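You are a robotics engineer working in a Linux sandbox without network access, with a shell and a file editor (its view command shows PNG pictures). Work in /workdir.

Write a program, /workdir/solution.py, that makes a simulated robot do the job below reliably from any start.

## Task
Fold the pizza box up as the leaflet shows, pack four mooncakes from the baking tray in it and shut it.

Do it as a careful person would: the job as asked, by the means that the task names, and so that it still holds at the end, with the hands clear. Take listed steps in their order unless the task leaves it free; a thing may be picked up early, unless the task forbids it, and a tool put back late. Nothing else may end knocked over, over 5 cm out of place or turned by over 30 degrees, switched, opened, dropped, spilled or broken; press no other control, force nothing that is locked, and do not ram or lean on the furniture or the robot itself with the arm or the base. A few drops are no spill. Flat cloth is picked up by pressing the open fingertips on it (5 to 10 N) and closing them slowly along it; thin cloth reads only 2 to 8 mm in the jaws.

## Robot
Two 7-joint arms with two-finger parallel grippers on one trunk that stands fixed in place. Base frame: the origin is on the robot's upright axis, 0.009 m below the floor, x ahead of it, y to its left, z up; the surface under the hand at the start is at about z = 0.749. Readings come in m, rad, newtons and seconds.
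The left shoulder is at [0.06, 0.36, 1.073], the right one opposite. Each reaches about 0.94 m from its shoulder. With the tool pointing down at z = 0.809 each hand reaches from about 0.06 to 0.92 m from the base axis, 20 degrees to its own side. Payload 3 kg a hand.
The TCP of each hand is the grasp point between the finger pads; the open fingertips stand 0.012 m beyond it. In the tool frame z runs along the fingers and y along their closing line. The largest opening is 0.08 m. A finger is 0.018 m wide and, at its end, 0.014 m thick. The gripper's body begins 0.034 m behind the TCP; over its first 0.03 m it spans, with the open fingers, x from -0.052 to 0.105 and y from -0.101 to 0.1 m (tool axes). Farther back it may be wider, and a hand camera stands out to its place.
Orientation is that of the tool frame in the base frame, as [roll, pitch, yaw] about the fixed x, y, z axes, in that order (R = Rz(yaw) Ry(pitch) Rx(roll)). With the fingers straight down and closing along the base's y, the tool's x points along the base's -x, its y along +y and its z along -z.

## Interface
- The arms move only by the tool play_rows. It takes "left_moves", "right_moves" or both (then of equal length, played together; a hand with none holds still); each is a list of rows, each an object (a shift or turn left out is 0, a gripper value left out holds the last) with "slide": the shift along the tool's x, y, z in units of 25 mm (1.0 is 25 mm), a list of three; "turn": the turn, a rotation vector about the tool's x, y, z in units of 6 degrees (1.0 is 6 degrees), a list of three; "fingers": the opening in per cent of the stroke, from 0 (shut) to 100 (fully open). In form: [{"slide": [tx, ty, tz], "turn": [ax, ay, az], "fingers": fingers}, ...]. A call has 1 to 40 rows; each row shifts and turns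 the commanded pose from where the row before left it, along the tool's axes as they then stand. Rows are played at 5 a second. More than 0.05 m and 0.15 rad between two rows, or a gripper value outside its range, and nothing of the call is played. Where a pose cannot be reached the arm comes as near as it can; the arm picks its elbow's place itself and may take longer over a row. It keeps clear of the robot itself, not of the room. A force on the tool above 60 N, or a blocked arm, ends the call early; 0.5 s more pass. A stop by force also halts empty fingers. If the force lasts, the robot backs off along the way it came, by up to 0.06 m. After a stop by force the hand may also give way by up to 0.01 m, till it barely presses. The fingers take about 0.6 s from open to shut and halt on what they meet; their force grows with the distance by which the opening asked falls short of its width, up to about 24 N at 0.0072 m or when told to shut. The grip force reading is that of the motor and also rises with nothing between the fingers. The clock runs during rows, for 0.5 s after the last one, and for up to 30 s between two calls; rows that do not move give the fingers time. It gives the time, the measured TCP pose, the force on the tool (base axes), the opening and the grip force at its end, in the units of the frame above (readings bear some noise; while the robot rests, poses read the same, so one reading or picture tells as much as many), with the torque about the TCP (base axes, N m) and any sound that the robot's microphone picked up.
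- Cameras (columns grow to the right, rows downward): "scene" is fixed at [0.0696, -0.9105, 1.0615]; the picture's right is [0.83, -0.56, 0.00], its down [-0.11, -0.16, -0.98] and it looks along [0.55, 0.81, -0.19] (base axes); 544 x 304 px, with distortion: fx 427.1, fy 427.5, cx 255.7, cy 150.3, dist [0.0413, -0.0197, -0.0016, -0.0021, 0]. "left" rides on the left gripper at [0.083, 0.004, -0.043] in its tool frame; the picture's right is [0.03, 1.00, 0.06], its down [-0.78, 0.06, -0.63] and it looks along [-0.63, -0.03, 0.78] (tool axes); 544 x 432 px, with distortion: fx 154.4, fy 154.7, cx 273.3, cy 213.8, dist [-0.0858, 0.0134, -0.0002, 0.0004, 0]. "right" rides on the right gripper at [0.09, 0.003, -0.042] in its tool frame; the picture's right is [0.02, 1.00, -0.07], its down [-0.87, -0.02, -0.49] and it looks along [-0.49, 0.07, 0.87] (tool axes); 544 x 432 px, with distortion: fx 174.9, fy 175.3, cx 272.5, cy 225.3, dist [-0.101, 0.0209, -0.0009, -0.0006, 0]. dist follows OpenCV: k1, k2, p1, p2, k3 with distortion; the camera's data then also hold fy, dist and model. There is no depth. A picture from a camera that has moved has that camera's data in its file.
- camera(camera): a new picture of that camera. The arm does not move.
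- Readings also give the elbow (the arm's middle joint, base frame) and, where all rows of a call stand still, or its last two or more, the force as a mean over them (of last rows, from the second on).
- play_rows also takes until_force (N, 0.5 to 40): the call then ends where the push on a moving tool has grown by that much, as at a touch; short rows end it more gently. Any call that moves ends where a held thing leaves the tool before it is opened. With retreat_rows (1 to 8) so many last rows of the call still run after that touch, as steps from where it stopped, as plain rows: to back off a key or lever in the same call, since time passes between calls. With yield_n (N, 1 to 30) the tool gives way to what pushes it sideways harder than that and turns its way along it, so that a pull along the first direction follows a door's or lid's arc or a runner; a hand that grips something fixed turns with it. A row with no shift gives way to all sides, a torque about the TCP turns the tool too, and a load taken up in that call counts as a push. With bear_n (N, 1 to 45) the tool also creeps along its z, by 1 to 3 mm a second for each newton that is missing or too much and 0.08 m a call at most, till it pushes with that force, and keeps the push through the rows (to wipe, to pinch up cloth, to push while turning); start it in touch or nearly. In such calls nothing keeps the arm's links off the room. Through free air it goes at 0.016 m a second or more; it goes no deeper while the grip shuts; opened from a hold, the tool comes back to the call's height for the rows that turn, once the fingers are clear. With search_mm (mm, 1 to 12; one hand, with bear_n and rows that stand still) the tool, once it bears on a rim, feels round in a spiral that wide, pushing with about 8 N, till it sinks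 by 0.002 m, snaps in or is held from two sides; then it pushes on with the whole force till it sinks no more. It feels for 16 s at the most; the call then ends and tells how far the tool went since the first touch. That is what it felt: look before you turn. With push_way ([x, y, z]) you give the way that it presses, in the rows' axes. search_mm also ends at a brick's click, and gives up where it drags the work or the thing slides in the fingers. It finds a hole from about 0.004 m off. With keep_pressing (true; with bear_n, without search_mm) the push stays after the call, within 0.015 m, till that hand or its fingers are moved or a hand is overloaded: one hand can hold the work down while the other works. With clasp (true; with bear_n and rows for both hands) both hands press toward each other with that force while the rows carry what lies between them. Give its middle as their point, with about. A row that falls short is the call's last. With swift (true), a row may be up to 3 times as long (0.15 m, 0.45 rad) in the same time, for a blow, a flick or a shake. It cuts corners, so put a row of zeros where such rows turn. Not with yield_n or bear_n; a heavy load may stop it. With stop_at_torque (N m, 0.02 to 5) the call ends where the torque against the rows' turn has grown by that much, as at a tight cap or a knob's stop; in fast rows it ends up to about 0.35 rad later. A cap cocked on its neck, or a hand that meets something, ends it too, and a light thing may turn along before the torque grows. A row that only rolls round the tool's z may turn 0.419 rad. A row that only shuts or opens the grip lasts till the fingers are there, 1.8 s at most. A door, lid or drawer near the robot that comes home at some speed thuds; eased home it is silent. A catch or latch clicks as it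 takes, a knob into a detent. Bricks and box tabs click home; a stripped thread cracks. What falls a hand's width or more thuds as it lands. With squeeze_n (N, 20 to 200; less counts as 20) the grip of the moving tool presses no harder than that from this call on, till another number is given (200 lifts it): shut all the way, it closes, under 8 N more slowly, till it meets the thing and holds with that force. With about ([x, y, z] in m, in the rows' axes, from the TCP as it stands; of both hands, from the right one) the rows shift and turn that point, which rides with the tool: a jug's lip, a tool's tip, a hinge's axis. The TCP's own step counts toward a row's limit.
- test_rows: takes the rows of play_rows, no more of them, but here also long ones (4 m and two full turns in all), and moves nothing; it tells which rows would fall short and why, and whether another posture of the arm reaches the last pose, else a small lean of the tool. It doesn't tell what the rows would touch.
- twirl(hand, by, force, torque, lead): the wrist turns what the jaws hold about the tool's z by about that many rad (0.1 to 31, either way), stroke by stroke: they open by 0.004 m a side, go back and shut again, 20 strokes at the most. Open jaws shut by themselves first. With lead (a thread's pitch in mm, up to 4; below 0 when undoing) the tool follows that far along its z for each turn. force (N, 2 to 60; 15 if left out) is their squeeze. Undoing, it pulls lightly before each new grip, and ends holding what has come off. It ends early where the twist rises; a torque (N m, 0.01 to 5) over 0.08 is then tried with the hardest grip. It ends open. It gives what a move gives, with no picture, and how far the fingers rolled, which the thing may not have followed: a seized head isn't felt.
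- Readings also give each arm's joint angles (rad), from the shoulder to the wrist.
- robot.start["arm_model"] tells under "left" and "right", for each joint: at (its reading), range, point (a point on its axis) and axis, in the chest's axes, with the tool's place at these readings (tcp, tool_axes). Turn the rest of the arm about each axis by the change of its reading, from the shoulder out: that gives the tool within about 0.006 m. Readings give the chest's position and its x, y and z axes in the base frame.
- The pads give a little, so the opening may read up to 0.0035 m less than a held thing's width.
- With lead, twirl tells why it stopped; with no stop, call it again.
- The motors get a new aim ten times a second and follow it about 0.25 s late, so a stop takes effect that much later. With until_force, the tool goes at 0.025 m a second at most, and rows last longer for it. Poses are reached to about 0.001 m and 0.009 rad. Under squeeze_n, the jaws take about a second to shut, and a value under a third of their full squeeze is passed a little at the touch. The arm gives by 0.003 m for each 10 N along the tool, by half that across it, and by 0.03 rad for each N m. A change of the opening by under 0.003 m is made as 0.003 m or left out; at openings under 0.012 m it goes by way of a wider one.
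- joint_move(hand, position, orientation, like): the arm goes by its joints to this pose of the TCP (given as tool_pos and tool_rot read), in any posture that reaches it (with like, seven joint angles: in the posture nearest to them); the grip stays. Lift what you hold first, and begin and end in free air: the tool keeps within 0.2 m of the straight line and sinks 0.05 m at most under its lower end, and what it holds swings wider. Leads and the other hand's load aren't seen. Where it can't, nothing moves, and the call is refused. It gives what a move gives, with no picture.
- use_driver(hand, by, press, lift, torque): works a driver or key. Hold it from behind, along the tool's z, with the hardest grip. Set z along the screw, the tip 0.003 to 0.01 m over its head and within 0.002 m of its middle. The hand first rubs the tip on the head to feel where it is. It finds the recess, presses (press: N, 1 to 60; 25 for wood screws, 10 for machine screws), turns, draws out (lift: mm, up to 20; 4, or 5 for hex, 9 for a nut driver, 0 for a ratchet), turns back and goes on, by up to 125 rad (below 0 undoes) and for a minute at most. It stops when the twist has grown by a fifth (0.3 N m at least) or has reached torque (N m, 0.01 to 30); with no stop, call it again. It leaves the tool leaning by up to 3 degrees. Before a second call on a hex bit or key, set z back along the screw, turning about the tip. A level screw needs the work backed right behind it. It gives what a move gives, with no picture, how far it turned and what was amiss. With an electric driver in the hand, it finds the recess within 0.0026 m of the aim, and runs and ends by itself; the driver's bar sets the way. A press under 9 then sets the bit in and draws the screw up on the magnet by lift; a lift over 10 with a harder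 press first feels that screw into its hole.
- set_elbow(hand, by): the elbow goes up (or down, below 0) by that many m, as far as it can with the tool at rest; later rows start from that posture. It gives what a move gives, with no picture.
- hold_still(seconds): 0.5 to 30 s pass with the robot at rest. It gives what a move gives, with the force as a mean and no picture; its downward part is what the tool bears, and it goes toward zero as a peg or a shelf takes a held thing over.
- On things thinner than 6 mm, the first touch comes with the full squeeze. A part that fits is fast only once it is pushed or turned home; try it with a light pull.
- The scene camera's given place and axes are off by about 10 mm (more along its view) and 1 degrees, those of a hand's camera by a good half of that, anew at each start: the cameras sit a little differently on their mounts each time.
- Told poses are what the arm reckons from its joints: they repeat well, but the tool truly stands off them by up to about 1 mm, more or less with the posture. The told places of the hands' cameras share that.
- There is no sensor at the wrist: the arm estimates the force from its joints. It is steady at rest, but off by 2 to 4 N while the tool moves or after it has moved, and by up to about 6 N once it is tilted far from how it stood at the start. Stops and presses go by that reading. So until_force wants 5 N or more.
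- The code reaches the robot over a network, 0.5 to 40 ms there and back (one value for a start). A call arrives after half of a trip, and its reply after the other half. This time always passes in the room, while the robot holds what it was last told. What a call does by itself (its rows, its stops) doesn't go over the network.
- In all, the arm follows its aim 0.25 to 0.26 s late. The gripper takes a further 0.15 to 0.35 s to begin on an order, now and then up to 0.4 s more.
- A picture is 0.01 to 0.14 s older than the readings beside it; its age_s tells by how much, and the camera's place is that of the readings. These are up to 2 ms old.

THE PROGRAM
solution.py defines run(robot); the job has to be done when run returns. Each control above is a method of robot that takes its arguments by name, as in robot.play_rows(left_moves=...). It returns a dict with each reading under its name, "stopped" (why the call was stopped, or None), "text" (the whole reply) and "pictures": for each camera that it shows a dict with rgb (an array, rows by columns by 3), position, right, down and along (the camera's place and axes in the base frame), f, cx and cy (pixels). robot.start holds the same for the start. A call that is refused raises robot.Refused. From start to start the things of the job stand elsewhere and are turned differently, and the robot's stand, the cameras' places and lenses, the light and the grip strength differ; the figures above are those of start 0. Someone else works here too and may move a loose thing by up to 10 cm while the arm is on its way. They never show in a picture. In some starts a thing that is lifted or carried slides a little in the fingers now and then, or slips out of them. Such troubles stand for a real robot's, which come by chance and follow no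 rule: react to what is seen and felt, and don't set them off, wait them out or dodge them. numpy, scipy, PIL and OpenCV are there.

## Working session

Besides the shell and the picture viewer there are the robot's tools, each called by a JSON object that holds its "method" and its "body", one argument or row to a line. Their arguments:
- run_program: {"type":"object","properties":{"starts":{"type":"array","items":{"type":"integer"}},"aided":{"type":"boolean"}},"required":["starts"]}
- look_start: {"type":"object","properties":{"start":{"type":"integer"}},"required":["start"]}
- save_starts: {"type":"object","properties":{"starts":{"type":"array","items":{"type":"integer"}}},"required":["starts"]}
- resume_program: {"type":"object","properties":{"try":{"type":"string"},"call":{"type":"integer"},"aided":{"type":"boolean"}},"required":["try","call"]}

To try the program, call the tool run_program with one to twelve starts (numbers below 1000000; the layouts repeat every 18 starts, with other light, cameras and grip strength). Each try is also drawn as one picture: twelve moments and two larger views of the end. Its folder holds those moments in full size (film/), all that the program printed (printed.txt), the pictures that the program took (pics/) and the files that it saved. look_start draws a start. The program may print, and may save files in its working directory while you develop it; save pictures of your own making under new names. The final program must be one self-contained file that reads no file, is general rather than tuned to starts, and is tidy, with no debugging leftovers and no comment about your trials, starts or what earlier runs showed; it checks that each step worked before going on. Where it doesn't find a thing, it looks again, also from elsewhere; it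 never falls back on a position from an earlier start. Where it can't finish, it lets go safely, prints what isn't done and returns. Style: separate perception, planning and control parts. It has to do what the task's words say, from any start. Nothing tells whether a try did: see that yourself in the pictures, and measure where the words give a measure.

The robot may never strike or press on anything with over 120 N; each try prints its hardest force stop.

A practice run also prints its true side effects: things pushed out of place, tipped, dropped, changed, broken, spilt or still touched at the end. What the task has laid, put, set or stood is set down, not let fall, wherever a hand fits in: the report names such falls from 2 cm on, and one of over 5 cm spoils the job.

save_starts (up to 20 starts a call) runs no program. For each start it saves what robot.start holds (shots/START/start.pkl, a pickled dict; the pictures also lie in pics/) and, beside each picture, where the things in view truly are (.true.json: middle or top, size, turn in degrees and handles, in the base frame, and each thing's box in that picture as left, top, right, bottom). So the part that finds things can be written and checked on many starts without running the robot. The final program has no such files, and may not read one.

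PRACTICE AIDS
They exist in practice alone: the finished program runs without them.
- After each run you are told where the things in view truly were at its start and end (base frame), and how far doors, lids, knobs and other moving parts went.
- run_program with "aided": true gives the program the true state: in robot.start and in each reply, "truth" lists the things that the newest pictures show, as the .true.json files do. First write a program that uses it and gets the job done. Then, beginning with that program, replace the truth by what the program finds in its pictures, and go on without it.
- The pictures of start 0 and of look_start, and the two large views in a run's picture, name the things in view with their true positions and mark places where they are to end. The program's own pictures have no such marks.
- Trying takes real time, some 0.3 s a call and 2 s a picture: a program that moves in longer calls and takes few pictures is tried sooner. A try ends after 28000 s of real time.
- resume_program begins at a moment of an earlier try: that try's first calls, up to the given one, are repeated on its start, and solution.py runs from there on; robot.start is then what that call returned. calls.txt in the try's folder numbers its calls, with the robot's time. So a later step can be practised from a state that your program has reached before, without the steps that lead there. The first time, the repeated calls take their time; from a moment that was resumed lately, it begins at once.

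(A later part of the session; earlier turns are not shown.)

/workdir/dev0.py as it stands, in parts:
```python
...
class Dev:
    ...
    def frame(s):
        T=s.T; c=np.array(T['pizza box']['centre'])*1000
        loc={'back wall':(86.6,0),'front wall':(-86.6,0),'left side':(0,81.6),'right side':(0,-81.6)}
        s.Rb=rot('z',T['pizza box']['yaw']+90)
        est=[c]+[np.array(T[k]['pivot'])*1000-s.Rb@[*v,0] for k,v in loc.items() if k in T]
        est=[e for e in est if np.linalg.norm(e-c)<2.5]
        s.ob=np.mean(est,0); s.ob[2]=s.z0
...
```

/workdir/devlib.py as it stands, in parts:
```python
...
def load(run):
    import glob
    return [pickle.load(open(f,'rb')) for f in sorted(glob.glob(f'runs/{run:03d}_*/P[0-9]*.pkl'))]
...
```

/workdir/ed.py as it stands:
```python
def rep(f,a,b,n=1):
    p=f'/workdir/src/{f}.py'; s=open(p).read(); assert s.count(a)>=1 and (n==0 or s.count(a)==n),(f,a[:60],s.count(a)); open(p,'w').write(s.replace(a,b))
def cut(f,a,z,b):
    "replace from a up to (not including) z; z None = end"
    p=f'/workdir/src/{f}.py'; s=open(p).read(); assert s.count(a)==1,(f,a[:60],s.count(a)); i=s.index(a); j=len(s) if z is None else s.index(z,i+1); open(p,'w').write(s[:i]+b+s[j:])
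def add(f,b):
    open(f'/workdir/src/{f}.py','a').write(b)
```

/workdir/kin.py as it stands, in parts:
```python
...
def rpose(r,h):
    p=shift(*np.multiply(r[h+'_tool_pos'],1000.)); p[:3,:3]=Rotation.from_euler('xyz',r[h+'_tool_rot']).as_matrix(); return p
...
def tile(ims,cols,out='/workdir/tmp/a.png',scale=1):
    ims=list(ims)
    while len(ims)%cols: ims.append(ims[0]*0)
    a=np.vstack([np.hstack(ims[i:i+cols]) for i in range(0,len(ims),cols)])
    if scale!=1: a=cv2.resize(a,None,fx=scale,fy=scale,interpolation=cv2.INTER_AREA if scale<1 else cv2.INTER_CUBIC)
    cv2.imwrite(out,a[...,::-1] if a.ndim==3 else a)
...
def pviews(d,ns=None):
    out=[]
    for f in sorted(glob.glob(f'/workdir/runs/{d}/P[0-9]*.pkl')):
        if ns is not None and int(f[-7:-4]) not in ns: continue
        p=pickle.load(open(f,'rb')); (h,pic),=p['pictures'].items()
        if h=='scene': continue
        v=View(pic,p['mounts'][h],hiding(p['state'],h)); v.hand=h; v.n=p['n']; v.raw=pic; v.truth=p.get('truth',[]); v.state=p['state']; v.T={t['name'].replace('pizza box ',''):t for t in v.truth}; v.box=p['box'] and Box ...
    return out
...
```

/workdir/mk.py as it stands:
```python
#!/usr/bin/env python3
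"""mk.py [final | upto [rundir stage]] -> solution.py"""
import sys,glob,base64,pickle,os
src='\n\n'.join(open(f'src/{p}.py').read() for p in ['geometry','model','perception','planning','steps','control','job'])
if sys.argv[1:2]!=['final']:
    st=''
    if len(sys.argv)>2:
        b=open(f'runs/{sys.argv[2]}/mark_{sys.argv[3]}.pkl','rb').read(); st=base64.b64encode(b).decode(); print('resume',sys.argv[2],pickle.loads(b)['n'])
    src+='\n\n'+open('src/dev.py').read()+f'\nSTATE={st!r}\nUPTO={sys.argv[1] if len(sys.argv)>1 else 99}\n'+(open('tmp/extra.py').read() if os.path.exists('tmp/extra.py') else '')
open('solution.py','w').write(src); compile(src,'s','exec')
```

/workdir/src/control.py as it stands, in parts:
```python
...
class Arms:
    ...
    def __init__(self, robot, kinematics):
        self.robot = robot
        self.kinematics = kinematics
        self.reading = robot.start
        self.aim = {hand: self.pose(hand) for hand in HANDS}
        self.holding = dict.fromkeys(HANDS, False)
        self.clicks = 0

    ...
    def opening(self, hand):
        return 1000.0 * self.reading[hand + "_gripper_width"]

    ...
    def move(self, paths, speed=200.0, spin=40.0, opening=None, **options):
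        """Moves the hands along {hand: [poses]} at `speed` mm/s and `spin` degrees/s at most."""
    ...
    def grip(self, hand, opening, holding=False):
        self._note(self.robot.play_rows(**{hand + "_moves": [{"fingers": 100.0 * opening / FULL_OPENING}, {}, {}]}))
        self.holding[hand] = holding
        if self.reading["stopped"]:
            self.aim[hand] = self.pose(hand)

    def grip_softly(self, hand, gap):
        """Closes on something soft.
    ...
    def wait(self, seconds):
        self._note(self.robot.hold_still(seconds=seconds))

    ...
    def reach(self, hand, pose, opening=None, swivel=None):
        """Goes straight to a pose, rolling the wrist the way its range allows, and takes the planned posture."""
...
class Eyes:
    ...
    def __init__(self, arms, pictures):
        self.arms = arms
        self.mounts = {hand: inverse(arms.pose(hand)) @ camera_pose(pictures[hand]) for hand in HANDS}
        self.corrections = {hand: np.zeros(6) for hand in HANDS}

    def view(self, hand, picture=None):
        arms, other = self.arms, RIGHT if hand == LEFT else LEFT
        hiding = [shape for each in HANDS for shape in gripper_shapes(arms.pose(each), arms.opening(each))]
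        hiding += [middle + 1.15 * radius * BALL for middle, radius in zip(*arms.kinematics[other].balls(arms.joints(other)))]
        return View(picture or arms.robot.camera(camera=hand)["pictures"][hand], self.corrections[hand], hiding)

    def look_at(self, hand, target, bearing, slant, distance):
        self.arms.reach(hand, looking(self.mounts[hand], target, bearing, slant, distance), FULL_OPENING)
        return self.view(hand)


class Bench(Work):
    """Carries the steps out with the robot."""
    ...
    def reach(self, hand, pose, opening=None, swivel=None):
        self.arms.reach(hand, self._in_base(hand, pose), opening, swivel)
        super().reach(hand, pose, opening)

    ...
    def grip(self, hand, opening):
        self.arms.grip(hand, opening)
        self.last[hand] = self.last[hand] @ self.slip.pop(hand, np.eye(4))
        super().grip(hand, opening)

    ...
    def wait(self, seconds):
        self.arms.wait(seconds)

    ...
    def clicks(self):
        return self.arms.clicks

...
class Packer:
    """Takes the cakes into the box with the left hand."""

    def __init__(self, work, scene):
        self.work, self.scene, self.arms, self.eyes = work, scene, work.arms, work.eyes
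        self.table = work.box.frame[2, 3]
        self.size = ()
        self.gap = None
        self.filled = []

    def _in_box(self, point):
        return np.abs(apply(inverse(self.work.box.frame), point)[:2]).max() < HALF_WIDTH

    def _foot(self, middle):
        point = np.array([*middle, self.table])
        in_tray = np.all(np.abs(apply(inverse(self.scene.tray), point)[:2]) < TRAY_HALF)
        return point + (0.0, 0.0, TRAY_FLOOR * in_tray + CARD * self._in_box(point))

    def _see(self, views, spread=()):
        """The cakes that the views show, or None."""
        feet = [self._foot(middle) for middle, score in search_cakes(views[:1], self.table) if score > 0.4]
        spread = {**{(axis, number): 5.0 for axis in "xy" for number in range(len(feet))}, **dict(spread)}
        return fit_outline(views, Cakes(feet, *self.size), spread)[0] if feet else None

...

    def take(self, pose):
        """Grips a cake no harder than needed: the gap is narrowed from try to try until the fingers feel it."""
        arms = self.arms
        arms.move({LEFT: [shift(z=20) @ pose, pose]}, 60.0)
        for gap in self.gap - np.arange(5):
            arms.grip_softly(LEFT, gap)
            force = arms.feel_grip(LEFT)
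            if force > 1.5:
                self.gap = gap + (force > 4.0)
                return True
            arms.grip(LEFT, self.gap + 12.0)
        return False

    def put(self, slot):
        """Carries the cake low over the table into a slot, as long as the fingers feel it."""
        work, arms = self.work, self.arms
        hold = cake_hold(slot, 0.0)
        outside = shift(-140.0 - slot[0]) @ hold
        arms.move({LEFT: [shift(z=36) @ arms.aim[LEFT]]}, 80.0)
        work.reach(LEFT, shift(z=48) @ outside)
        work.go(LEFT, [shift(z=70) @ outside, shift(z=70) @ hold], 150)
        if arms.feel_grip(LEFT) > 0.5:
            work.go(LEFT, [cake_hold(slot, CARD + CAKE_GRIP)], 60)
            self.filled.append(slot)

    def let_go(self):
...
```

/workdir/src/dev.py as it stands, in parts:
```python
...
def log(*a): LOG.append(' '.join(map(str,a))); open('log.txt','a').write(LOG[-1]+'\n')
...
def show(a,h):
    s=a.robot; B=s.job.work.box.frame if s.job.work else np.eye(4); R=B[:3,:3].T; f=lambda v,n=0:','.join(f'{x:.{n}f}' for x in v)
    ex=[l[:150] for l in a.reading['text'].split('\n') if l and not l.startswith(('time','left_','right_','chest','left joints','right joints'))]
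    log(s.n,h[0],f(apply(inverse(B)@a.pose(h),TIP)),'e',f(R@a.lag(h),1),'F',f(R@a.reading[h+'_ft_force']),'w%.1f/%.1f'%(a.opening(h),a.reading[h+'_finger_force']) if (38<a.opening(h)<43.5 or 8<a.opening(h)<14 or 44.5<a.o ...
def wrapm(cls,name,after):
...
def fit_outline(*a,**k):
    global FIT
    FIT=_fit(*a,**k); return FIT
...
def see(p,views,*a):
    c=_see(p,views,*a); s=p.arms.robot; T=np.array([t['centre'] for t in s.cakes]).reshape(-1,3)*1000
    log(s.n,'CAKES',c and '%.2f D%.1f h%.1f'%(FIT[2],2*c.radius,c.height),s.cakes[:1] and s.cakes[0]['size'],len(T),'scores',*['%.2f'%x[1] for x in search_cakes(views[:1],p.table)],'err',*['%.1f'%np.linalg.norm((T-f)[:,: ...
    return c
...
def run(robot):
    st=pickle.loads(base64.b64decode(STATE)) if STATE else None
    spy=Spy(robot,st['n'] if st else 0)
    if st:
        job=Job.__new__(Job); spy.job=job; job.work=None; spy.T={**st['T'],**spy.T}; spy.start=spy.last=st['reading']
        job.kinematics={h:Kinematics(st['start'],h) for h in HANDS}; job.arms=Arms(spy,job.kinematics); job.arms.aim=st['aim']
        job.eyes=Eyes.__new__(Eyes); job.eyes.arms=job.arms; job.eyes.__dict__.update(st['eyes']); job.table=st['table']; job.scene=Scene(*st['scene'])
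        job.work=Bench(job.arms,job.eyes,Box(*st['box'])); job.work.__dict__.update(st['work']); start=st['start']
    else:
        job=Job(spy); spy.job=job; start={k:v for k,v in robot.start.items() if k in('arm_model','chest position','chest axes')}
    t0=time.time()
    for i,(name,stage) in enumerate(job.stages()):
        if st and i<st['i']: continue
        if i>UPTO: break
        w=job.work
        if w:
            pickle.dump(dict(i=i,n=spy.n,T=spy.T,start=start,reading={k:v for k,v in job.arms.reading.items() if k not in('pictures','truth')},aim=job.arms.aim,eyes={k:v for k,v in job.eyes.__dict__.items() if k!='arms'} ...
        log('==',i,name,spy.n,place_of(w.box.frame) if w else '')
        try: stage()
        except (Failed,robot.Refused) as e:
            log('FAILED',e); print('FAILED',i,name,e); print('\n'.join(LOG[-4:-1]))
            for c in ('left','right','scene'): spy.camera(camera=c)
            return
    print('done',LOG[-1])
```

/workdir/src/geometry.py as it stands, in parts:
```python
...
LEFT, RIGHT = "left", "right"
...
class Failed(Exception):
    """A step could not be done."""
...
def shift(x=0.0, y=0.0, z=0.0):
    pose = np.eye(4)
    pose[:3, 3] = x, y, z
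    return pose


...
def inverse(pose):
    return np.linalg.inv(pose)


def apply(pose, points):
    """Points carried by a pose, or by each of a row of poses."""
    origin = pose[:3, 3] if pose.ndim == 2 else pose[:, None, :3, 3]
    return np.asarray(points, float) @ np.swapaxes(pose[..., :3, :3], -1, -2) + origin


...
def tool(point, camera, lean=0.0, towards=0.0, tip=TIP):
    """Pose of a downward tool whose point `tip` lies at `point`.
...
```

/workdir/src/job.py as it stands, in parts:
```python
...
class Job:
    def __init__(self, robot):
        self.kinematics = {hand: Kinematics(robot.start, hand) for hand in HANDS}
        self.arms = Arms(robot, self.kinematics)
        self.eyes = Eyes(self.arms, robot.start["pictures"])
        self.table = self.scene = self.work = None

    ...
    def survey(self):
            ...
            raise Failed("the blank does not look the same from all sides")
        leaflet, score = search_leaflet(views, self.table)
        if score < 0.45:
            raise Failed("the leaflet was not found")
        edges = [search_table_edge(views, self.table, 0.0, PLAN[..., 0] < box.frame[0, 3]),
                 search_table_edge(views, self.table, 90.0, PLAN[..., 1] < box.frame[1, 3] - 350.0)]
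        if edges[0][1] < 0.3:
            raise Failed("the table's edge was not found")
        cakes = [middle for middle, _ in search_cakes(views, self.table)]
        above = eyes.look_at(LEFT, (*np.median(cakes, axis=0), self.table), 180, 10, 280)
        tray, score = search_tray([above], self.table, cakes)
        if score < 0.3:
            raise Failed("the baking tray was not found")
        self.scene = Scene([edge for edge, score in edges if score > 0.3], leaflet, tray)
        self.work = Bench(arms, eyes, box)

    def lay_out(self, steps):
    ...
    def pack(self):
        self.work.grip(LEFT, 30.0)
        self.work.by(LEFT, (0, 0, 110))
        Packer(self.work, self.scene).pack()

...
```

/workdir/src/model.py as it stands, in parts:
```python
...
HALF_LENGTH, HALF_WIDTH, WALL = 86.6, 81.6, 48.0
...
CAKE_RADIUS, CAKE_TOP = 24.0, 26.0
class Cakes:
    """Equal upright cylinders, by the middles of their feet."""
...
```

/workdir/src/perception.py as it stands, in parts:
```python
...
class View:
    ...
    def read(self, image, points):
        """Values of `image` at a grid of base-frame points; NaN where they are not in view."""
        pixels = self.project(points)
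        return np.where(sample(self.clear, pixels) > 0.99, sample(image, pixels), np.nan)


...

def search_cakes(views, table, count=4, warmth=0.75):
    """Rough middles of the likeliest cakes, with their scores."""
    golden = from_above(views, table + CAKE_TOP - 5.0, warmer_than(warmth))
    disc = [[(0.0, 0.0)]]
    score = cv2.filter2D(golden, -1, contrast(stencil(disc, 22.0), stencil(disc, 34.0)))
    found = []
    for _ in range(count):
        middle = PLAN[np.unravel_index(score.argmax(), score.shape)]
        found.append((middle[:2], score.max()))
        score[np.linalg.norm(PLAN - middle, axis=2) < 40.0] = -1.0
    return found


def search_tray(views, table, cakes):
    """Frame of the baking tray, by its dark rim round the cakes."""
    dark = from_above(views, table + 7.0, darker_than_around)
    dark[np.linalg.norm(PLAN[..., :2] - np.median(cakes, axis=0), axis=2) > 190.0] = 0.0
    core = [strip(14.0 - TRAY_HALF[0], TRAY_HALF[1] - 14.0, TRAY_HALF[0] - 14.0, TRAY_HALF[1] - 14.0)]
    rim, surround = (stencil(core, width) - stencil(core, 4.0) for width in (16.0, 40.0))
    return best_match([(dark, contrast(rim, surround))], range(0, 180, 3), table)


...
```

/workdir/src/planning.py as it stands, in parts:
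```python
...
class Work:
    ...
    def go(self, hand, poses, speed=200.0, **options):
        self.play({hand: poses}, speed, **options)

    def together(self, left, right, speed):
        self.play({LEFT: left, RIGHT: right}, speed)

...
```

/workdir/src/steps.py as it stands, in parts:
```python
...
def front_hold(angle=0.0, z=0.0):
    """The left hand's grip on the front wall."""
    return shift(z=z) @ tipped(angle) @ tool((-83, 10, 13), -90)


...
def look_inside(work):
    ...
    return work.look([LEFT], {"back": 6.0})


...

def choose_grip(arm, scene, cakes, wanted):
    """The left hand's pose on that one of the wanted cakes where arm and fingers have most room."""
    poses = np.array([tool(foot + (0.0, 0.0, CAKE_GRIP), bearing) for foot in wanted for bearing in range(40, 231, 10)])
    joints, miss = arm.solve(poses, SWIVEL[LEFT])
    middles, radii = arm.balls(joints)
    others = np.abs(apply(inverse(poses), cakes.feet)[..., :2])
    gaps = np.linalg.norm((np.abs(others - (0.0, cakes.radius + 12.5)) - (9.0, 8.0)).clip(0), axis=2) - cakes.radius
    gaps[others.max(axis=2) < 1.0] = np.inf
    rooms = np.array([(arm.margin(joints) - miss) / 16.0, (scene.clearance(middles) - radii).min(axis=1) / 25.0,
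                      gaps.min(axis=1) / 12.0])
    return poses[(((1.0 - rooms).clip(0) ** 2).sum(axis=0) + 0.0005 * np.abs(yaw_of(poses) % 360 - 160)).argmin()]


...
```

```bash
cd /workdir && sed -n '1,112p' src/perception.py; tail -8 kin.py; cat > tmp/q.py <<'E'
from kin import *
V=pviews('090_start42',[251,261,282,285]); tile([v.raw['rgb'] for v in V],2,scale=0.8)
E
./q tmp/q.py
```

```text
# ---------------------------------------------------------------------------
# Perception
# ---------------------------------------------------------------------------

PICTURE = (680, 520)


def nudge(pose, change):
    """`pose` shifted and turned in its own axes by six small numbers."""
    step = shift(*change[:3])
    step[:3, :3] = Rotation.from_rotvec(np.radians(change[3:])).as_matrix()
    return pose @ step


def sample(image, pixels):
    pixels = np.asarray(pixels, np.float32)
    return cv2.remap(image, pixels[..., 0], pixels[..., 1], cv2.INTER_LINEAR, borderMode=cv2.BORDER_REPLICATE)


def white_of(colours):
    """Colour of the commonest bright and nearly grey surface."""
    tint = np.log(colours[:, 0] / colours[:, 2])
    counts, bins = np.histogram(tint, np.arange(-0.4, 0.42, 0.02), weights=colours.min(axis=1) ** 3)
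    peak = bins[ndimage.gaussian_filter1d(counts, 1.0).argmax()] + 0.01
    return np.median(colours[np.abs(tint - peak) < 0.04], axis=0)


def camera_pose(picture):
    pose = shift(*np.multiply(picture["position"], 1000.0))
    pose[:3, :3] = np.transpose([picture["right"], picture["down"], picture["along"]])
    return pose


class View:
    """A picture of a hand's camera, freed of distortion and colour cast.

    `mount` corrects the camera's told pose; `hiding` lists the robot's convex parts.
    """

    def __init__(self, picture, mount, hiding):
        self.mount = mount
        self.told = camera_pose(picture)
        self.focal = picture["f"]
        self.centre = np.array(PICTURE) / 2.0
        lens = np.array([[self.focal, 0, picture["cx"] - 0.5],
                         [0, picture.get("fy", self.focal), picture["cy"] - 0.5], [0, 0, 1]])
        ideal = np.array([[self.focal, 0, self.centre[0]], [0, self.focal, self.centre[1]], [0, 0, 1]])
        column, row = cv2.initUndistortRectifyMap(lens, np.array(picture.get("dist", np.zeros(5)), float), None,
                                                  ideal, PICTURE, cv2.CV_32FC1)
        height, width, _ = picture["rgb"].shape
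        rgb = cv2.remap(picture["rgb"].astype(np.float32), column, row, cv2.INTER_CUBIC).clip(1.0)
        inside = ndimage.binary_erosion((column > 1) & (column < width - 2) & (row > 1) & (row < height - 2))
        self.clear = (inside & (self.cover(hiding) == 0)).astype(np.float32)
        self.rgb = rgb / white_of(cv2.blur(rgb, (5, 5))[self.clear > 0][::7])
        smooth = cv2.GaussianBlur(self.rgb, (0, 0), 1.0) + 0.03
        self.grey = self.rgb.mean(axis=2)
        self.warmth = np.log(smooth[..., 0] / smooth[..., 2])

    @property
    def pose(self):
        return nudge(self.told, self.mount)

    def project(self, points):
        local = apply(inverse(self.pose), points)
        depth = np.maximum(local[..., 2:], 0.02 * np.linalg.norm(local, axis=-1, keepdims=True))
        return local[..., :2] / depth * self.focal + self.centre

    def cover(self, shapes, zoom=1):
        """Mask of the pixels that convex shapes cover."""
        mask = np.zeros((PICTURE[1] * zoom, PICTURE[0] * zoom), np.uint8)
        pose = self.pose
        for shape in shapes:
            if ((shape - pose[:3, 3]) @ pose[:3, 2]).max() > 0:
                corners = np.round(self.project(shape) * zoom * 8).astype(np.int32)
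                cv2.fillConvexPoly(mask, cv2.convexHull(corners), 1, shift=3)
        return mask

    def read(self, image, points):
        """Values of `image` at a grid of base-frame points; NaN where they are not in view."""
        pixels = self.project(points)
        return np.where(sample(self.clear, pixels) > 0.99, sample(image, pixels), np.nan)


CELL = 4.0
PLAN = np.dstack(np.meshgrid(np.arange(150.0, 1100.0, CELL), np.arange(-1000.0, 700.0, CELL), 0.0, indexing="ij"))


def from_above(views, z, measure):
    """Mean over the views of a measure of their pixels, on the level plan at height z."""
    layers = np.array([view.read(measure(view), PLAN + (0.0, 0.0, z)) for view in views])
    return (np.nansum(layers, axis=0) / (np.isfinite(layers).sum(axis=0) + 0.1)).astype(np.float32)


def warmer_than(level):
    return lambda view: np.clip((view.warmth - level) / 0.1, -1.0, 1.0)


def darker_than_around(view):
    return np.clip((0.8 - view.grey / ndimage.maximum_filter(cv2.blur(view.grey, (3, 3)), 15).clip(0.1, 1.1)) / 0.15, -1.0, 1.0)


def stencil(shapes, width=0.0):
    """Mask of polygons about the middle of a square of plan cells, grown by `width`."""
    half = int(max(np.abs(shape).max() for shape in shapes) * 1.42 / CELL) + 12
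    mask = np.zeros((2 * half + 1, 2 * half + 1), np.uint8)
    for shape in shapes:
        cv2.fillPoly(mask, [np.round((np.array(shape)[:, ::-1] / CELL + half) * 16).astype(np.int32)], 1, shift=4)
    return (ndimage.distance_transform_edt(mask == 0) * CELL <= width).astype(np.float32)


def contrast(inside, whole):
    """Pattern that scores 1 where `inside` is 1 and the rest of `whole` is -1."""
        v=View(pic,p['mounts'][h],hiding(p['state'],h)); v.hand=h; v.n=p['n']; v.raw=pic; v.truth=p.get('truth',[]); v.state=p['state']; v.T={t['name'].replace('pizza box ',''):t for t in v.truth}; v.box=p['box'] and Box(*p['box']); out.append(v)
    return out
def draw(v,model,im=None):
    im=vis(v) if im is None else im
    for x,y in silhouette(v,model)[2]: cv2.circle(im,(int(round(x)),int(round(y))),0,(0,255,0),1)
    return im
def mark(d,i):
    st=pickle.load(open(f'/workdir/runs/{d}/mark_{i}.pkl','rb')); W=Work(Box(*st['box']),st['work']['last'],st['work']['opening']); return st,Scene(*st['scene']),W
```

View /workdir/tmp/a.png

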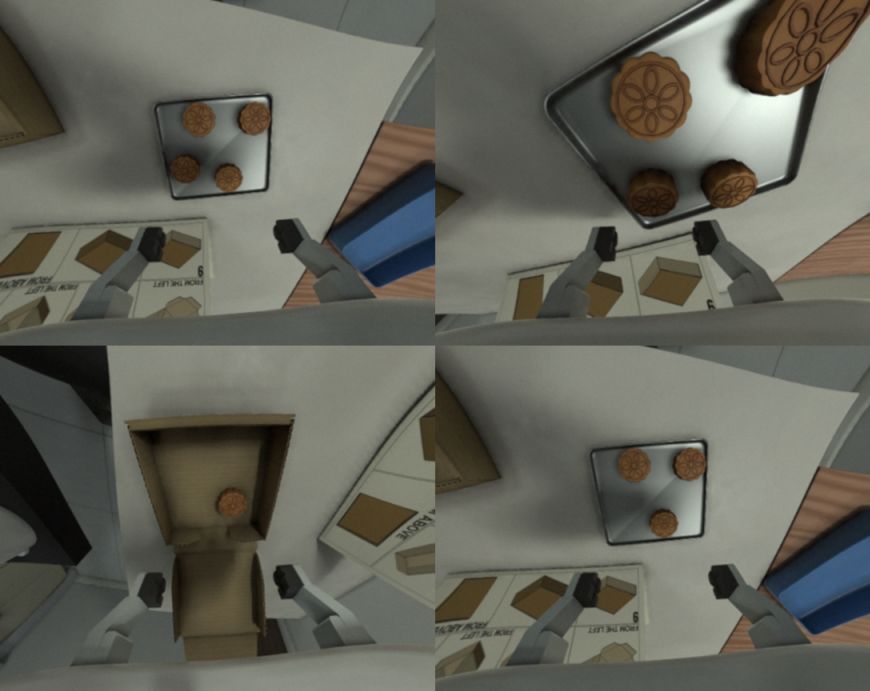

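```bash
cd /workdir && sed -n '112,158p' src/perception.py; sed -n '181,263p' src/perception.py; sed -n '112,141p' src/model.py; ls shots | tr '\n' ' '; cat > tmp/q.py <<'E'
from kin import *
seen=set()
for d in sorted(glob.glob('runs/0[5-9]*'),reverse=True):
    s=d.split('start')[1]
    if s in seen or not os.path.exists(d+'/mark_1.pkl'): continue
    n=pickle.load(open(d+'/mark_1.pkl','rb'))['n']; ns=sorted(int(f[-7:-4]) for f in glob.glob(d+'/P*.pkl')); ns=[k for k in ns if k<=n]
    if len(ns)<5: continue
    V=pviews(d[5:],ns[-2:]); v=V[-1]
    C=[np.array(t['centre'])*1000+(0,0,10) for t in v.truth if t['name']=='mooncake']
    if not C: continue
    seen.add(s); g=np.dstack(np.meshgrid(np.arange(-12,13,3.),np.arange(-12,13,3.),0.))
    def col(v,p):
        sm=cv2.GaussianBlur(v.rgb,(0,0),1.)+.03; c=np.array([np.nanmedian(v.read(np.ascontiguousarray(sm[...,k]),g+p)) for k in range(3)]); return '%.2f/%.2f'%(np.log(c[0]/c[1]),np.log(c[0]/c[2]))
    print(s,*[col(v,c) for c in C],'| card',col(V[0],np.array(V[0].T['pizza box']['centre'])*1000))
E
./q tmp/q.py
```

```text
    """Pattern that scores 1 where `inside` is 1 and the rest of `whole` is -1."""
    return (inside / inside.sum() - (whole - inside) / (whole - inside).sum()) / 2


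def best_match(pairs, yaws, z):
    """Frame in which the patterns of (plan, pattern) pairs match best, and their mean score."""
    best = (None, -np.inf)
    for yaw in yaws:
        score = 0.0
        for plan, pattern in pairs:
            spin = cv2.getRotationMatrix2D((len(pattern) // 2,) * 2, float(yaw), 1.0)
            score += cv2.filter2D(plan, -1, cv2.warpAffine(pattern, spin, pattern.shape),
                                  borderType=cv2.BORDER_CONSTANT) / len(pairs)
        if score.max() > best[1]:
            x, y, _ = PLAN[np.unravel_index(score.argmax(), score.shape)]
            best = flat_pose(x, y, z, yaw), score.max()
    return best


def search_blank(views, table):
    shapes = [outline for *_, outline in PANELS.values()]
    brown = from_above(views, table + CARD, warmer_than(Box.warmth))
    return best_match([(brown, contrast(stencil(shapes), stencil(shapes, 32.0)))], range(-180, 180, 3), table)


def search_leaflet(views, table):
    """Frame at the middle of the leaflet's foot, with x to its back, by the rows of its drawings."""
    pairs = []
    for up, warmth, drawings in LEAFLET_ROWS:
        back = up * sin(LEAFLET_LEAN)
        whole = stencil([[(back, -LEAFLET_HALF), (back, LEAFLET_HALF)]], CELL)
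        across = (np.arange(len(whole)) - len(whole) // 2) * CELL
        drawn = np.any([np.abs(across - middle) < half for middle, half in drawings], axis=0)
        pairs.append((from_above(views, table + up * cos(LEAFLET_LEAN), warmer_than(warmth)),
                      contrast(whole * drawn, whole)))
    return best_match(pairs, range(-60, 61, 2), table)


def search_table_edge(views, table, inward, within):
    """Frame on an edge of the table, by the step in brightness; its x points about to the bearing `inward`."""
    layers = [view.read(np.log(cv2.blur(view.grey, (2, 2)) + 0.05), PLAN + (0.0, 0.0, table)) for view in views]
    slopes = np.tanh(np.tensordot((cos(inward), sin(inward)), np.gradient(layers, axis=(1, 2)), 1) / 0.06)
    rise = np.nansum(slopes, axis=0) / (np.isfinite(slopes).sum(axis=0) + 0.7) * within
    line = stencil([[(0.0, -400.0), (0.0, 400.0)]])
    return best_match([(rise.astype(np.float32), line / line.sum())], inward + np.arange(-25.0, 25.1, 0.5), table)


def silhouette(view, box):
    """Marks of the box that lie on its outline in a view: panels, points, pixels and outward normals."""
    parts, marks, ways = box.marks
    covered = view.cover(box.slabs(), zoom=2).astype(np.float32)
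    under, over, ahead = (view.project(box.carry(parts, marks + offset))
                          for offset in (0.0, box.through, ways))
    across = (ahead - under)[:, ::-1] * (1.0, -1.0)
    across /= np.linalg.norm(across, axis=1, keepdims=True) + 1e-9
    found = []
    for normals in (across, -across):
        upper = (((over - under) * normals).sum(axis=1) > 0)[:, None]
        pixels = np.where(upper, over, under)
        probes = pixels[:, None] + np.array([-3.0, -1.5, 1.2, 2.5, 4.0])[:, None] * normals[:, None]
        keep = (np.all((sample(covered, 2 * probes) > 0.5) == (True, True, False, False, False), axis=1)
                & np.all(sample(view.clear, probes) > 0.99, axis=1))
        found.append((parts[keep], (marks + upper * box.through)[keep], pixels[keep], normals[keep]))
    return [np.concatenate(column) for column in zip(*found)]


def trace_edge(view, pixels, normals, reach, warmth):
    """How far along each normal the brown ends; NaN where it does not within `reach` pixels."""
    steps = np.arange(-reach - 4.0, reach + 4.1, 0.5)
    probes = pixels[:, None] + steps[:, None] * normals[:, None]
    brown = np.clip((sample(view.warmth, probes) - warmth) / 0.3 + 0.5, 0.0, 1.0)
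    drop = ndimage.correlate1d(brown, np.r_[np.ones(7), 0.0, -np.ones(7)] / 7.0, mode="nearest")
    drop *= (ndimage.minimum_filter1d(sample(view.clear, probes), 13) > 0.99) & (np.abs(steps) <= reach)
    rough = (drop * (1.0 - 0.3 * np.abs(steps) / reach)).argmax(axis=1)
    slope = np.abs(ndimage.gaussian_filter1d(sample(view.grey, probes), 1.4, order=1, mode="nearest"))
    peak = (slope * (np.abs(steps - steps[rough, None]) <= 2.0)).argmax(axis=1)
    weight = slope ** 3 * (np.abs(steps - steps[peak, None]) <= 1.5) + 1e-12
    return np.where(drop[np.arange(len(rough)), rough] > 0.45, weight @ steps / weight.sum(axis=1), np.nan)


def fit_outline(views, box, spread, mounts=(), reaches=(14.0, 8.0, 4.0, 3.0)):
    """Fits the box's outline to the views.

    `spread` tells what may change (see Box.changed) and by about how much; the camera corrections
    in `mounts` are adjusted too.  Gives the box, the uncertainty left and the share of outline found.
    """
    scale = np.r_[list(spread.values()), np.tile((5.0, 5.0, 5.0, 0.7, 0.7, 0.7), len(mounts))]
    values = np.concatenate([np.zeros(len(spread)), *mounts]) / scale

    def settle(values):
        for mount, correction in zip(mounts, (values * scale)[len(spread):].reshape(-1, 6)):
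            mount[:] = correction
        return box.changed(dict(zip(spread, values * scale)))

    def misses(values):
        trial = settle(values)
        return np.concatenate([[0.0]] + [((view.project(trial.carry(panels, points)) - seen) * normals).sum(axis=1)
                                         for view, panels, points, seen, normals in matches])

    for reach in reaches:
        matches, expected = [], 1
        for view in views:
            panels, points, pixels, normals = silhouette(view, settle(values))
            if len(panels):
                offsets = trace_edge(view, pixels, normals, reach, box.warmth)
                ok = np.isfinite(offsets)
                matches.append((view, panels[ok], points[ok], pixels[ok] + offsets[ok, None] * normals[ok], normals[ok]))
                expected += len(panels)
        for tolerance in (reach / 2.0, reach / 3.0, reach / 4.0):
            miss = misses(values)
            slopes = np.transpose([(misses(values + step) - miss) / 0.01 for step in 0.01 * np.eye(len(values))])
            weighted = slopes.T * 0.25 / (1.0 + (miss / tolerance) ** 2)
            information = weighted @ slopes + np.eye(len(values))
            values = values - np.linalg.solve(information, weighted @ miss + values)
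    doubt = dict(zip(spread, np.sqrt(np.diag(np.linalg.inv(information))) * scale))
    return settle(values), doubt, np.sum(np.abs(misses(values)) < 1.5) / expected


def search_box(views, box, spread):
    """The box, changed within about `spread`, whose shape covers the brown of the views best."""
    browns = [warmer_than(box.warmth)(view) * view.clear for view in views]
    middle, width = np.zeros(len(spread)), np.array(list(spread.values()))
    chance = np.random.default_rng(0)
    for _ in range(9):
        trials = middle + width * chance.normal(size=(160, len(spread)))
        shapes = [box.changed(dict(zip(spread, trial))).slabs() for trial in trials]
        scores = [sum(np.sum(brown * view.cover(slabs)) for view, brown in zip(views, browns)) for slabs in shapes]
        best = trials[np.argsort(scores)[-20:]]
        middle, width = best.mean(axis=0), 0.8 * best.std(axis=0) + 0.2 * width
    return box.changed(dict(zip(spread, middle)))
# For each row of drawings: how far up the sheet it runs, its warmth, and the drawings' middles and half widths.
LEAFLET_ROWS = ((57.0, 0.2, ((150, 43), (24, 54), (-126, 36))),
                (135.0, 0.1, ((165, 32), (48, 38), (-52, 29), (-153, 27))),
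                (226.0, 0.1, ((150, 39), (46, 35), (-50, 36), (-157, 40))))
TRAY_HALF, TRAY_FLOOR, TRAY_RIM = (84.0, 92.0), 4.0, 12.0
CAKE_RADIUS, CAKE_TOP = 24.0, 26.0


class Cakes:
    """Equal upright cylinders, by the middles of their feet."""

    warmth = 0.6
    RIM = np.array([(cos(angle), sin(angle), 0.0) for angle in np.arange(0.0, 360.0, 7.2)])
    through = np.array([0.0, 0.0, 1.0])

    def __init__(self, feet, radius=CAKE_RADIUS, height=CAKE_TOP - TRAY_FLOOR):
        self.feet, self.radius, self.height = np.array(feet, float), radius, height
        rims = np.tile(self.RIM, (len(feet), 1))
        self.marks = np.repeat(np.arange(len(feet)), len(self.RIM)), rims, 0.02 * np.cross(self.through, rims)

    def changed(self, change):
        """The cakes after a change of radius, height and (axis, number of a cake)."""
        moves = [[change.get((axis, number), 0.0) for axis in "xyz"] for number in range(len(self.feet))]
        return Cakes(self.feet + moves, self.radius + change.get("radius", 0.0), self.height + change.get("height", 0.0))

    def carry(self, numbers, points):
        return self.feet[numbers] + points * (self.radius, self.radius, self.height)

    def slabs(self):
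        return [self.carry(number, np.r_[self.RIM, self.RIM + self.through]) for number in range(len(self.feet))]
0 1 10 11 12 13 14 15 16 17 2 3 4 5 6 7 8 9 47 0.47/1.64 0.48/1.47 0.46/1.39 0.50/1.46 | card 0.22/0.48
46 0.39/0.89 0.41/0.92 0.42/0.96 0.42/0.87 | card 0.16/0.46
45 0.39/0.90 0.37/0.88 0.40/0.92 0.38/0.97 | card 0.20/0.45
42 0.34/0.72 0.36/0.74 0.34/0.65 0.33/0.71 | card 0.11/0.35
38 0.48/0.89 0.50/0.91 0.49/0.99 0.47/0.88 | card 0.20/0.41
33 0.37/0.98 0.36/1.00 0.34/0.94 0.36/0.95 | card 0.14/0.43
32 0.38/1.03 0.38/1.12 0.40/1.02 0.41/1.16 | card 0.12/0.39
31 0.38/0.76 0.39/0.87 0.39/0.90 0.37/0.85 | card 0.15/0.31
30 0.39/0.92 0.37/0.87 0.36/0.89 0.36/0.93 | card 0.16/0.32
26 0.53/0.91 0.56/1.12 0.52/0.90 0.49/0.86 | card 0.14/0.35
35 0.38/1.34 0.37/1.41 0.36/1.23 0.37/1.18 | card 0.20/0.50
34 0.36/0.89 0.35/0.76 0.36/0.83 0.34/0.78 | card 0.14/0.35
29 0.40/1.54 0.39/1.41 0.38/1.27 0.40/1.35 | card 0.18/0.46
28 0.48/0.87 0.51/0.90 0.52/1.00 0.51/0.88 | card 0.19/0.40
25 0.47/1.00 0.48/1.11 0.47/1.18 0.45/1.03 | card 0.19/0.39
5 0.61/1.21 0.55/1.00 0.60/1.12 0.60/1.12 | card 0.20/0.42
4 0.42/1.50 0.41/1.56 0.42/1.34 0.45/1.72 | card 0.18/0.43
3 0.39/1.36 0.40/1.31 0.39/1.23 0.39/1.09 | card 0.15/0.42
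14 0.42/0.90 0.44/1.02 0.45/0.92 0.46/1.05 | card 0.18/0.32
1 0.39/1.16 0.39/1.38 0.40/1.26 0.42/1.25 | card 0.17/0.43
0 0.46/1.03 0.45/0.88 0.46/1.03 0.43/0.93 | card 0.15/0.44
6 0.36/0.88 0.37/0.88 0.37/0.75 0.35/0.81 | card 0.21/0.36
2 0.50/0.91 0.52/0.95 0.51/1.02 0.49/0.89 | card 0.22/0.42
9 0.40/1.02 0.38/0.96 0.43/1.03 0.39/1.09 | card 0.18/0.37
```

```bash
cd /workdir && cat > tmp/q.py <<'E'
from kin import *
seen=set()
for d in sorted(glob.glob('runs/0[6-9]*'),reverse=True):
    s=d.split('start')[1]
    if s in seen or not os.path.exists(d+'/mark_13.pkl') or not os.path.exists(d+'/mark_1.pkl'): continue
    seen.add(s); m=pickle.load(open(d+'/mark_1.pkl','rb')); z=m['table']; alln=sorted(int(f[-7:-4]) for f in glob.glob(d+'/P*.pkl'))
    V=pviews(d[5:],[k for k in alln if k<=m['n']][-12:]); v=V[-1]
    C=np.array([np.array(t['centre'])*1000 for t in v.truth if t['name']=='mooncake'])
    F=search_cakes(V[:-1],z,5,0.55); o='%s survey %.2f/%.2f err %.0f'%(s,F[3][1],F[4][1],max(np.linalg.norm(C[:,:2]-p,axis=1).min() for p,_ in F[:4]))
    W=np.nanmedian(v.read(cv2.blur(v.warmth,(7,7)),np.array([[(*p,z+CAKE_TOP) for p,_ in F[:4]]]))); o+=' W%.2f'%W
    a=pickle.load(open(d+'/mark_13.pkl','rb'))['n']; b=pickle.load(open(d+'/mark_14.pkl','rb'))['n'] if os.path.exists(d+'/mark_14.pkl') else 999
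    V=[v for v in pviews(d[5:],[k for k in alln if a<k<b]) if v.hand==LEFT and v.told[2,3]-z>160]
    for L in (np.clip(0.72*W,0.45,0.85),np.clip(0.8*W,0.45,0.95)):
        R={0:[],1:[]}; Fa={0:[0],1:[0]}
        for v in V:
            C=np.array([np.array(t['centre'])*1000 for t in v.truth if t['name']=='mooncake']+[[0,0,0]]); ib=lambda p:int(np.abs(apply(inverse(v.box.frame),(*p,z))[:2]).max()<70); inside=np.abs(apply(inverse(v.box.frame),rpose(v.state,LEFT)[:3,3])[:2]).max()<30
            for p,sc in search_cakes([v],z,6,L):
                if np.linalg.norm(C[:,:2]-p,axis=1).min()<15:
                    if ib(p)==inside: R[ib(p)].append(sc)
                elif ib(p)==inside: Fa[ib(p)].append(sc)
        o+=' | L%.2f tray %.2f/%.2f box %.2f/%.2f'%(L,min(R[0]+[1]),max(Fa[0]),min(R[1]+[1]),max(Fa[1]))
    print(o,flush=True)
E
./q tmp/q.py
```

```text
47 survey 0.46/0.38 err 6 W1.50 | L0.85 tray 0.79/0.23 box 0.56/0.00 | L0.95 tray 0.79/0.23 box 0.60/0.00
46 survey 0.49/0.33 err 8 W0.91 | L0.65 tray 0.54/0.24 box 0.43/0.00 | L0.72 tray 0.57/0.22 box 0.50/0.00
45 survey 0.47/0.25 err 12 W0.95 | L0.69 tray 0.78/0.19 box 0.56/0.00 | L0.76 tray 0.80/0.19 box 0.64/0.00
42 survey 0.56/0.34 err 7 W0.71 | L0.51 tray 0.47/0.47 box 0.69/0.00 | L0.57 tray 0.53/0.46 box 0.74/0.00
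38 survey 0.54/0.46 err 5 W0.88 | L0.63 tray 0.68/0.20 box 0.54/0.00 | L0.70 tray 0.70/0.20 box 0.58/0.00
33 survey 0.51/0.38 err 7 W0.97 | L0.70 tray 0.80/0.33 box 0.70/0.00 | L0.77 tray 0.77/0.29 box 0.74/0.00
32 survey 0.48/0.29 err 6 W1.08 | L0.78 tray 0.67/0.20 box 0.54/0.00 | L0.86 tray 0.67/0.20 box 0.57/0.00
31 survey 0.62/0.36 err 9 W0.87 | L0.63 tray 0.75/0.20 box 0.65/0.00 | L0.70 tray 0.64/0.20 box 0.69/0.00
26 survey 0.52/0.40 err 4 W0.90 | L0.65 tray 0.64/0.22 box 0.53/0.00 | L0.72 tray 0.66/0.19 box 0.55/0.00
35 survey 0.58/0.30 err 8 W1.32 | L0.85 tray 0.78/0.19 box 0.61/0.00 | L0.95 tray 0.80/0.19 box 0.64/0.00
34 survey 0.57/0.24 err 8 W0.83 | L0.60 tray 0.70/0.21 box 0.54/0.00 | L0.66 tray 0.73/0.21 box 0.57/0.00
29 survey 0.42/0.26 err 8 W1.38 | L0.85 tray 0.76/0.22 box 0.56/0.00 | L0.95 tray 0.79/0.22 box 0.58/0.00
28 survey 0.47/0.38 err 10 W0.91 | L0.66 tray 0.53/0.21 box 0.40/0.00 | L0.73 tray 0.54/0.19 box 0.47/0.00
25 survey 0.49/0.30 err 9 W1.09 | L0.79 tray 0.76/0.21 box 0.62/0.00 | L0.87 tray 0.76/0.22 box 0.66/0.00
5 survey 0.46/0.42 err 491 W1.09 | L0.79 tray 0.70/0.22 box 0.53/0.00 | L0.87 tray 0.71/0.22 box 0.56/0.00
4 survey 0.61/0.24 err 14 W1.60 | L0.85 tray 0.80/0.22 box 0.70/0.00 | L0.95 tray 0.79/0.22 box 0.74/0.00
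3 survey 0.58/0.31 err 7 W1.26 | L0.85 tray 0.72/0.21 box 0.61/0.00 | L0.95 tray 0.74/0.21 box 0.64/0.00
1 survey 0.47/0.36 err 7 W1.30 | L0.85 tray 0.73/0.22 box 0.47/0.00 | L0.95 tray 0.75/0.22 box 0.53/0.00
0 survey 0.46/0.37 err 9 W0.97 | L0.70 tray 0.78/0.45 box 0.64/0.00 | L0.78 tray 0.71/0.27 box 0.70/0.00
6 survey 0.65/0.35 err 7 W0.87 | L0.63 tray 0.75/0.32 box 0.70/0.00 | L0.70 tray 0.60/0.24 box 0.73/0.00
2 survey 0.44/0.30 err 16 W0.95 | L0.68 tray 0.70/0.19 box 0.56/0.00 | L0.76 tray 0.72/0.19 box 0.61/0.00
14 survey 0.54/0.31 err 8 W1.00 | L0.72 tray 1.00/0.00 box 1.00/0.00 | L0.80 tray 1.00/0.00 box 1.00/0.00
```

```bash
cd /workdir && cat > tmp/e.py <<'E'
import sys; sys.path.insert(0,'/workdir')
from ed import *
rep('perception','def search_cakes(views, table, count=4, warmth=0.75):','def search_cakes(views, table, warmth, count=6):')
rep('perception','''def search_tray(''','''def search_batch(views, table):
    """Rough middles of the four cakes that lie together."""
    middles, scores = map(np.array, zip(*search_cakes(views, table, Cakes.warmth)))
    near = np.linalg.norm(middles[:, None] - middles, axis=2) < 180.0
    return middles[near[(near @ scores ** 2).argmax()]][:4]


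def measure_crust(view, table, middles):
    """A warmth that tells the cakes at `middles` from card."""
    tops = np.array([[(*middle, table + CAKE_TOP) for middle in middles]])
    return np.clip(0.78 * np.nanmedian(view.read(cv2.blur(view.warmth, (7, 7)), tops)), 0.45, 0.9)


def search_tray(''')
rep('model','    warmth = 0.6\n','    warmth = 0.56\n')
rep('job','cakes = [middle for middle, _ in search_cakes(views, self.table)]','cakes = search_batch(views, self.table)')
rep('job','''        self.work = Bench(arms, eyes, box)
''','''        self.crust = measure_crust(above, self.table, cakes)
        self.work = Bench(arms, eyes, box)
''')
rep('job','self.table = self.scene = self.work = None','self.table = self.scene = self.crust = self.work = None')
rep('job','Packer(self.work, self.scene)','Packer(self.work, self.scene, self.crust)')
rep('control','''    def __init__(self, work, scene):
        self.work, self.scene, self.arms, self.eyes = work, scene, work.arms, work.eyes
''','''    def __init__(self, work, scene, crust):
        self.work, self.scene, self.crust = work, scene, crust
        self.arms, self.eyes = work.arms, work.eyes
''')
rep('control','''        self.filled = []
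''','')
rep('control','''            self.filled.append(slot)
''','')
cut('control','''    def _see(self''','''    def take(self''','''    def _spot(self, views, around):
        """Rough places of the cakes that the first view shows near a point."""
        return [self._foot(middle) for middle, score in search_cakes(views[:1], self.table, self.crust)
                if score > 0.37 and np.linalg.norm(middle - around[:2]) < 180.0]

    def _see(self, views, around, spread=()):
        """The cakes outside the box that the views show near a point, or None."""
        feet = [foot for foot in self._spot(views, around) if not self._in_box(foot, -15.0)]
        spread = {**{(axis, number): 5.0 for axis in "xy" for number in range(len(feet))}, **dict(spread)}
        return fit_outline(views, Cakes(feet, *self.size), spread)[0] if feet else None

    def packed(self):
        """Places, in the box's frame, of the cakes that lie in it."""
        feet = self._spot(look_inside(self.work), self.work.box.frame[:3, 3])
        return [apply(inverse(self.work.box.frame), foot)[:2] for foot in feet if self._in_box(foot, 12.0)]

    def find(self):
        """Looks for cakes outside the box: on the tray first, then on the way from it to the box."""
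        tray, box = self.scene.tray[:3, 3], apply(self.work.box.frame, (-120, 0, 0))
        for share, bearing in ((0.0, 180), (0.5, 150), (1.0, 110), (0.0, 120)):
            target = tray + share * (box - tray)
            views = [self.eyes.look_at(LEFT, target, bearing, 10, 230)]
            cakes = self._see(views, target)
            if cakes and not self.size:
                views += [self.eyes.look_at(LEFT, cakes.feet.mean(axis=0), *sight) for sight in ((200, 30, 170), (110, 20, 160))]
                cakes = self._see(views, target, {"radius": 2.0, "height": 2.0})
                self.size, self.gap = (cakes.radius, cakes.height), 2 * cakes.radius - 1.0
            if cakes:
                return cakes
        raise Failed("no further cake was found")

    def approach(self, cakes):
        """Comes over a cake and makes sure that it lies under the fingers; gives the pose that grips it."""
        for _ in range(5):
            pose = choose_grip(self.arms.kinematics[LEFT], self.scene, cakes)
            self.arms.reach(LEFT, shift(z=75) @ pose, 2 * cakes.radius + 11.0)
            self.arms.move({LEFT: [shift(z=36) @ pose]})
            cakes = self._see([self.eyes.view(LEFT)], pose[:3, 3])
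            for foot in cakes.feet if cakes else ():
                off = (foot - pose[:3, 3])[:2]
                if np.linalg.norm(off) < 5.0:
                    return shift(*off) @ pose
            self.arms.move({LEFT: [shift(z=100) @ pose]})
            cakes = self.find()
        raise Failed("no cake lay where it had been seen")

''')
rep('control','''    def _in_box(self, point):
        return np.abs(apply(inverse(self.work.box.frame), point)[:2]).max() < HALF_WIDTH''','''    def _in_box(self, point, margin=0.0):
        return np.abs(apply(inverse(self.work.box.frame), point)[:2]).max() < HALF_WIDTH - margin''')
rep('steps','''def choose_grip(arm, scene, cakes, wanted):
    """The left hand's pose on that one of the wanted cakes where''','''def choose_grip(arm, scene, cakes):
    """The left hand's pose on the cake where''')
rep('steps','for foot in wanted for','for foot in cakes.feet for')
rep('dev','search_cakes(views[:1],p.table)','search_cakes(views[:1],p.table,p.crust,5)')
rep('dev',"job.table=st['table'];","job.table=st['table']; job.crust=st.get('crust',0.56);")
rep('dev',"table=job.table,","table=job.table,crust=job.crust,")
rep('dev',"(38<a.opening(h)<43.5 or 8<a.opening(h)<14 or 44.5<a.opening(h)<50) and h==LEFT","0.7<a.reading[h+'_finger_force'] and a.opening(h)>5")
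E
python3 tmp/e.py; cat > tmp/extra.py <<'E'
def lock_front(work):
    a=work.arms; a.wait(0.5); a.aim[LEFT]=a.pose(LEFT)
    def astride(x, z, lean=0.0): return tool((x, 10, z), -90, lean, 180)
    for gap in (9.0,8.0,7.0):
        work.grip(LEFT,20.0); a.grip_softly(LEFT,gap); a.holding[LEFT]=False
        for z in (10,7,4,1,-3): work.go(LEFT,[astride(-83.5,z)],15)
        work.go(LEFT,[front_hold()],15)
        if work.clicks(): break
E
./mk.py 6 090_start30 6
```

```text
resume 090_start30 128
```

{"method": "resume_program", "body": {
  "try": "090_start30",
  "call": 137,
  "aided": true
}}

```text
start 30: the program ran to its end; ended at 299 s after 31 calls; force stops 0; side effects: cake box front is still touched; cake box inner is still touched; cake box left side is still touched; picture: runs/091_start30/film.png
truly, at the start (base frame, m): pizza box middle [0.549, -0.17, 0.736], turned -159.0 degrees; mooncake middle [0.648, 0.081, 0.749], turned -164.0 degrees; pizza box inside top [0.549, -0.171, 0.738], turned -159.0 degrees; mooncake middle [0.596, 0.189, 0.749], turned 63.0 degrees; mooncake middle [0.697, 0.206, 0.749], turned 19.0 degrees; mooncake middle [0.559, 0.13, 0.749], turned 106.0 degrees; pizza box back wall middle [0.589, -0.273, 0.736], turned to -0.0 degrees (shut 90.0, open 0.0); pizza box left back ear middle [0.687, -0.234, 0.736], turned to 0.0 degrees (shut 90.0, open 0.0); pizza box lid middle [0.627, -0.371, 0.736], turned to 0.0 degrees (shut 90.0, open 0.0); pizza box left lid wing middle [0.718, -0.339, 0.736], turned to 0.0 degrees (shut 90.0, open 0.0); pizza box left side middle [0.647, -0.131, 0.736], turned to 0.0 degrees (shut 90.0, open 0.0); pizza box right back ear middle [0.491, -0.311, 0.736], turned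 to 0.0 degrees (shut 90.0, open 0.0); pizza box right lid wing middle [0.54, -0.409, 0.736], turned to 0.0 degrees (shut 90.0, open 0.0); pizza box lid flap middle [0.664, -0.465, 0.736], turned to 0.0 degrees (shut 90.0, open 0.0); pizza box right side middle [0.45, -0.208, 0.736], turned to 0.0 degrees (shut 90.0, open 0.0); box leaflet middle [0.941, -0.18, 0.867], turned -90.0 degrees
truly, at the end (base frame, m): pizza box middle [0.514, -0.283, 0.736], turned 167.0 degrees; mooncake middle [0.648, 0.081, 0.749], turned -164.0 degrees; pizza box inside top [0.513, -0.284, 0.738], turned 167.0 degrees; mooncake middle [0.596, 0.189, 0.749], turned 63.0 degrees; mooncake middle [0.697, 0.206, 0.749], turned 19.0 degrees; mooncake middle [0.559, 0.13, 0.749], turned 106.0 degrees; pizza box front wall middle [0.533, -0.199, 0.761], turned to 90.5 degrees (shut 90.0, open 0.0); pizza box inner wall middle [0.531, -0.205, 0.764], turned to 118.6 degrees (shut 90.0, open 0.0); pizza box wall top middle [0.532, -0.202, 0.786], turned to 60.9 degrees (shut 90.0, open 0.0); pizza box left front ear middle [0.583, -0.213, 0.761], turned to 90.0 degrees (shut 90.0, open 0.0); pizza box left back ear middle [0.569, -0.408, 0.76], turned to 0.9 degrees (shut 90.0, open 0.0); pizza box left side middle [0.593, -0.301, 0.76], turned to 89.4 degrees (shut 90.0, open 0.0); pizza box right front ear middle [0.48, -0.19, 0.762], turned to 90.0 degrees (shut 90.0, open 0.0); pizza box back wall middle [0.489, -0.391, 0.736], turned to 0.0 degrees (shut 90.0, open 0.0); pizza box right side middle [0.433, -0.265, 0.761], turned to 88.0 degrees (shut 90.0, open 0.0); pizza box left lid wing middle [0.558, -0.518, 0.737], turned to 1.4 degrees (shut 90.0, open 0.0)
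truly, parts that move: pizza box back wall turns from 90 (shut) to 0 (open) degrees: -0 at the start, -0.6 to 13.9 on the way, 0 at the end; pizza box left back ear turns from 90 (shut) to 0 (open) degrees: 0 at the start, 0 to 0.9 on the way, 0.9 at the end; pizza box lid turns from 90 (shut) to 0 (open) degrees: 0 at the start, 0 to 0 on the way, -0 at the end; pizza box left lid wing turns from 90 (shut) to 0 (open) degrees: 0 at the start, 0 to 1.4 on the way, 1.4 at the end; pizza box left side turns from 90 (shut) to 0 (open) degrees: 0 at the start, 0 to 98.9 on the way, 89.4 at the end; pizza box right back ear turns from 90 (shut) to 0 (open) degrees: 0 at the start, -6.6 to 0 on the way, -0.8 at the end; pizza box right lid wing turns from 90 (shut) to 0 (open) degrees: 0 at the start, 0 to 0 on the way, 0 at the end; pizza box lid flap turns from 90 (shut) to 0 (open) degrees: 0 at the start, 0 to 0 on the way, 0 at the end
done 159 l -83,11,14 e 0.3,1.3,1.0 F 1,2,1 w9.1/16.0 #1,1,1 y-0 t0 LS89 RS88 LFE90 RFE90 FW90 WT61 IW119
```

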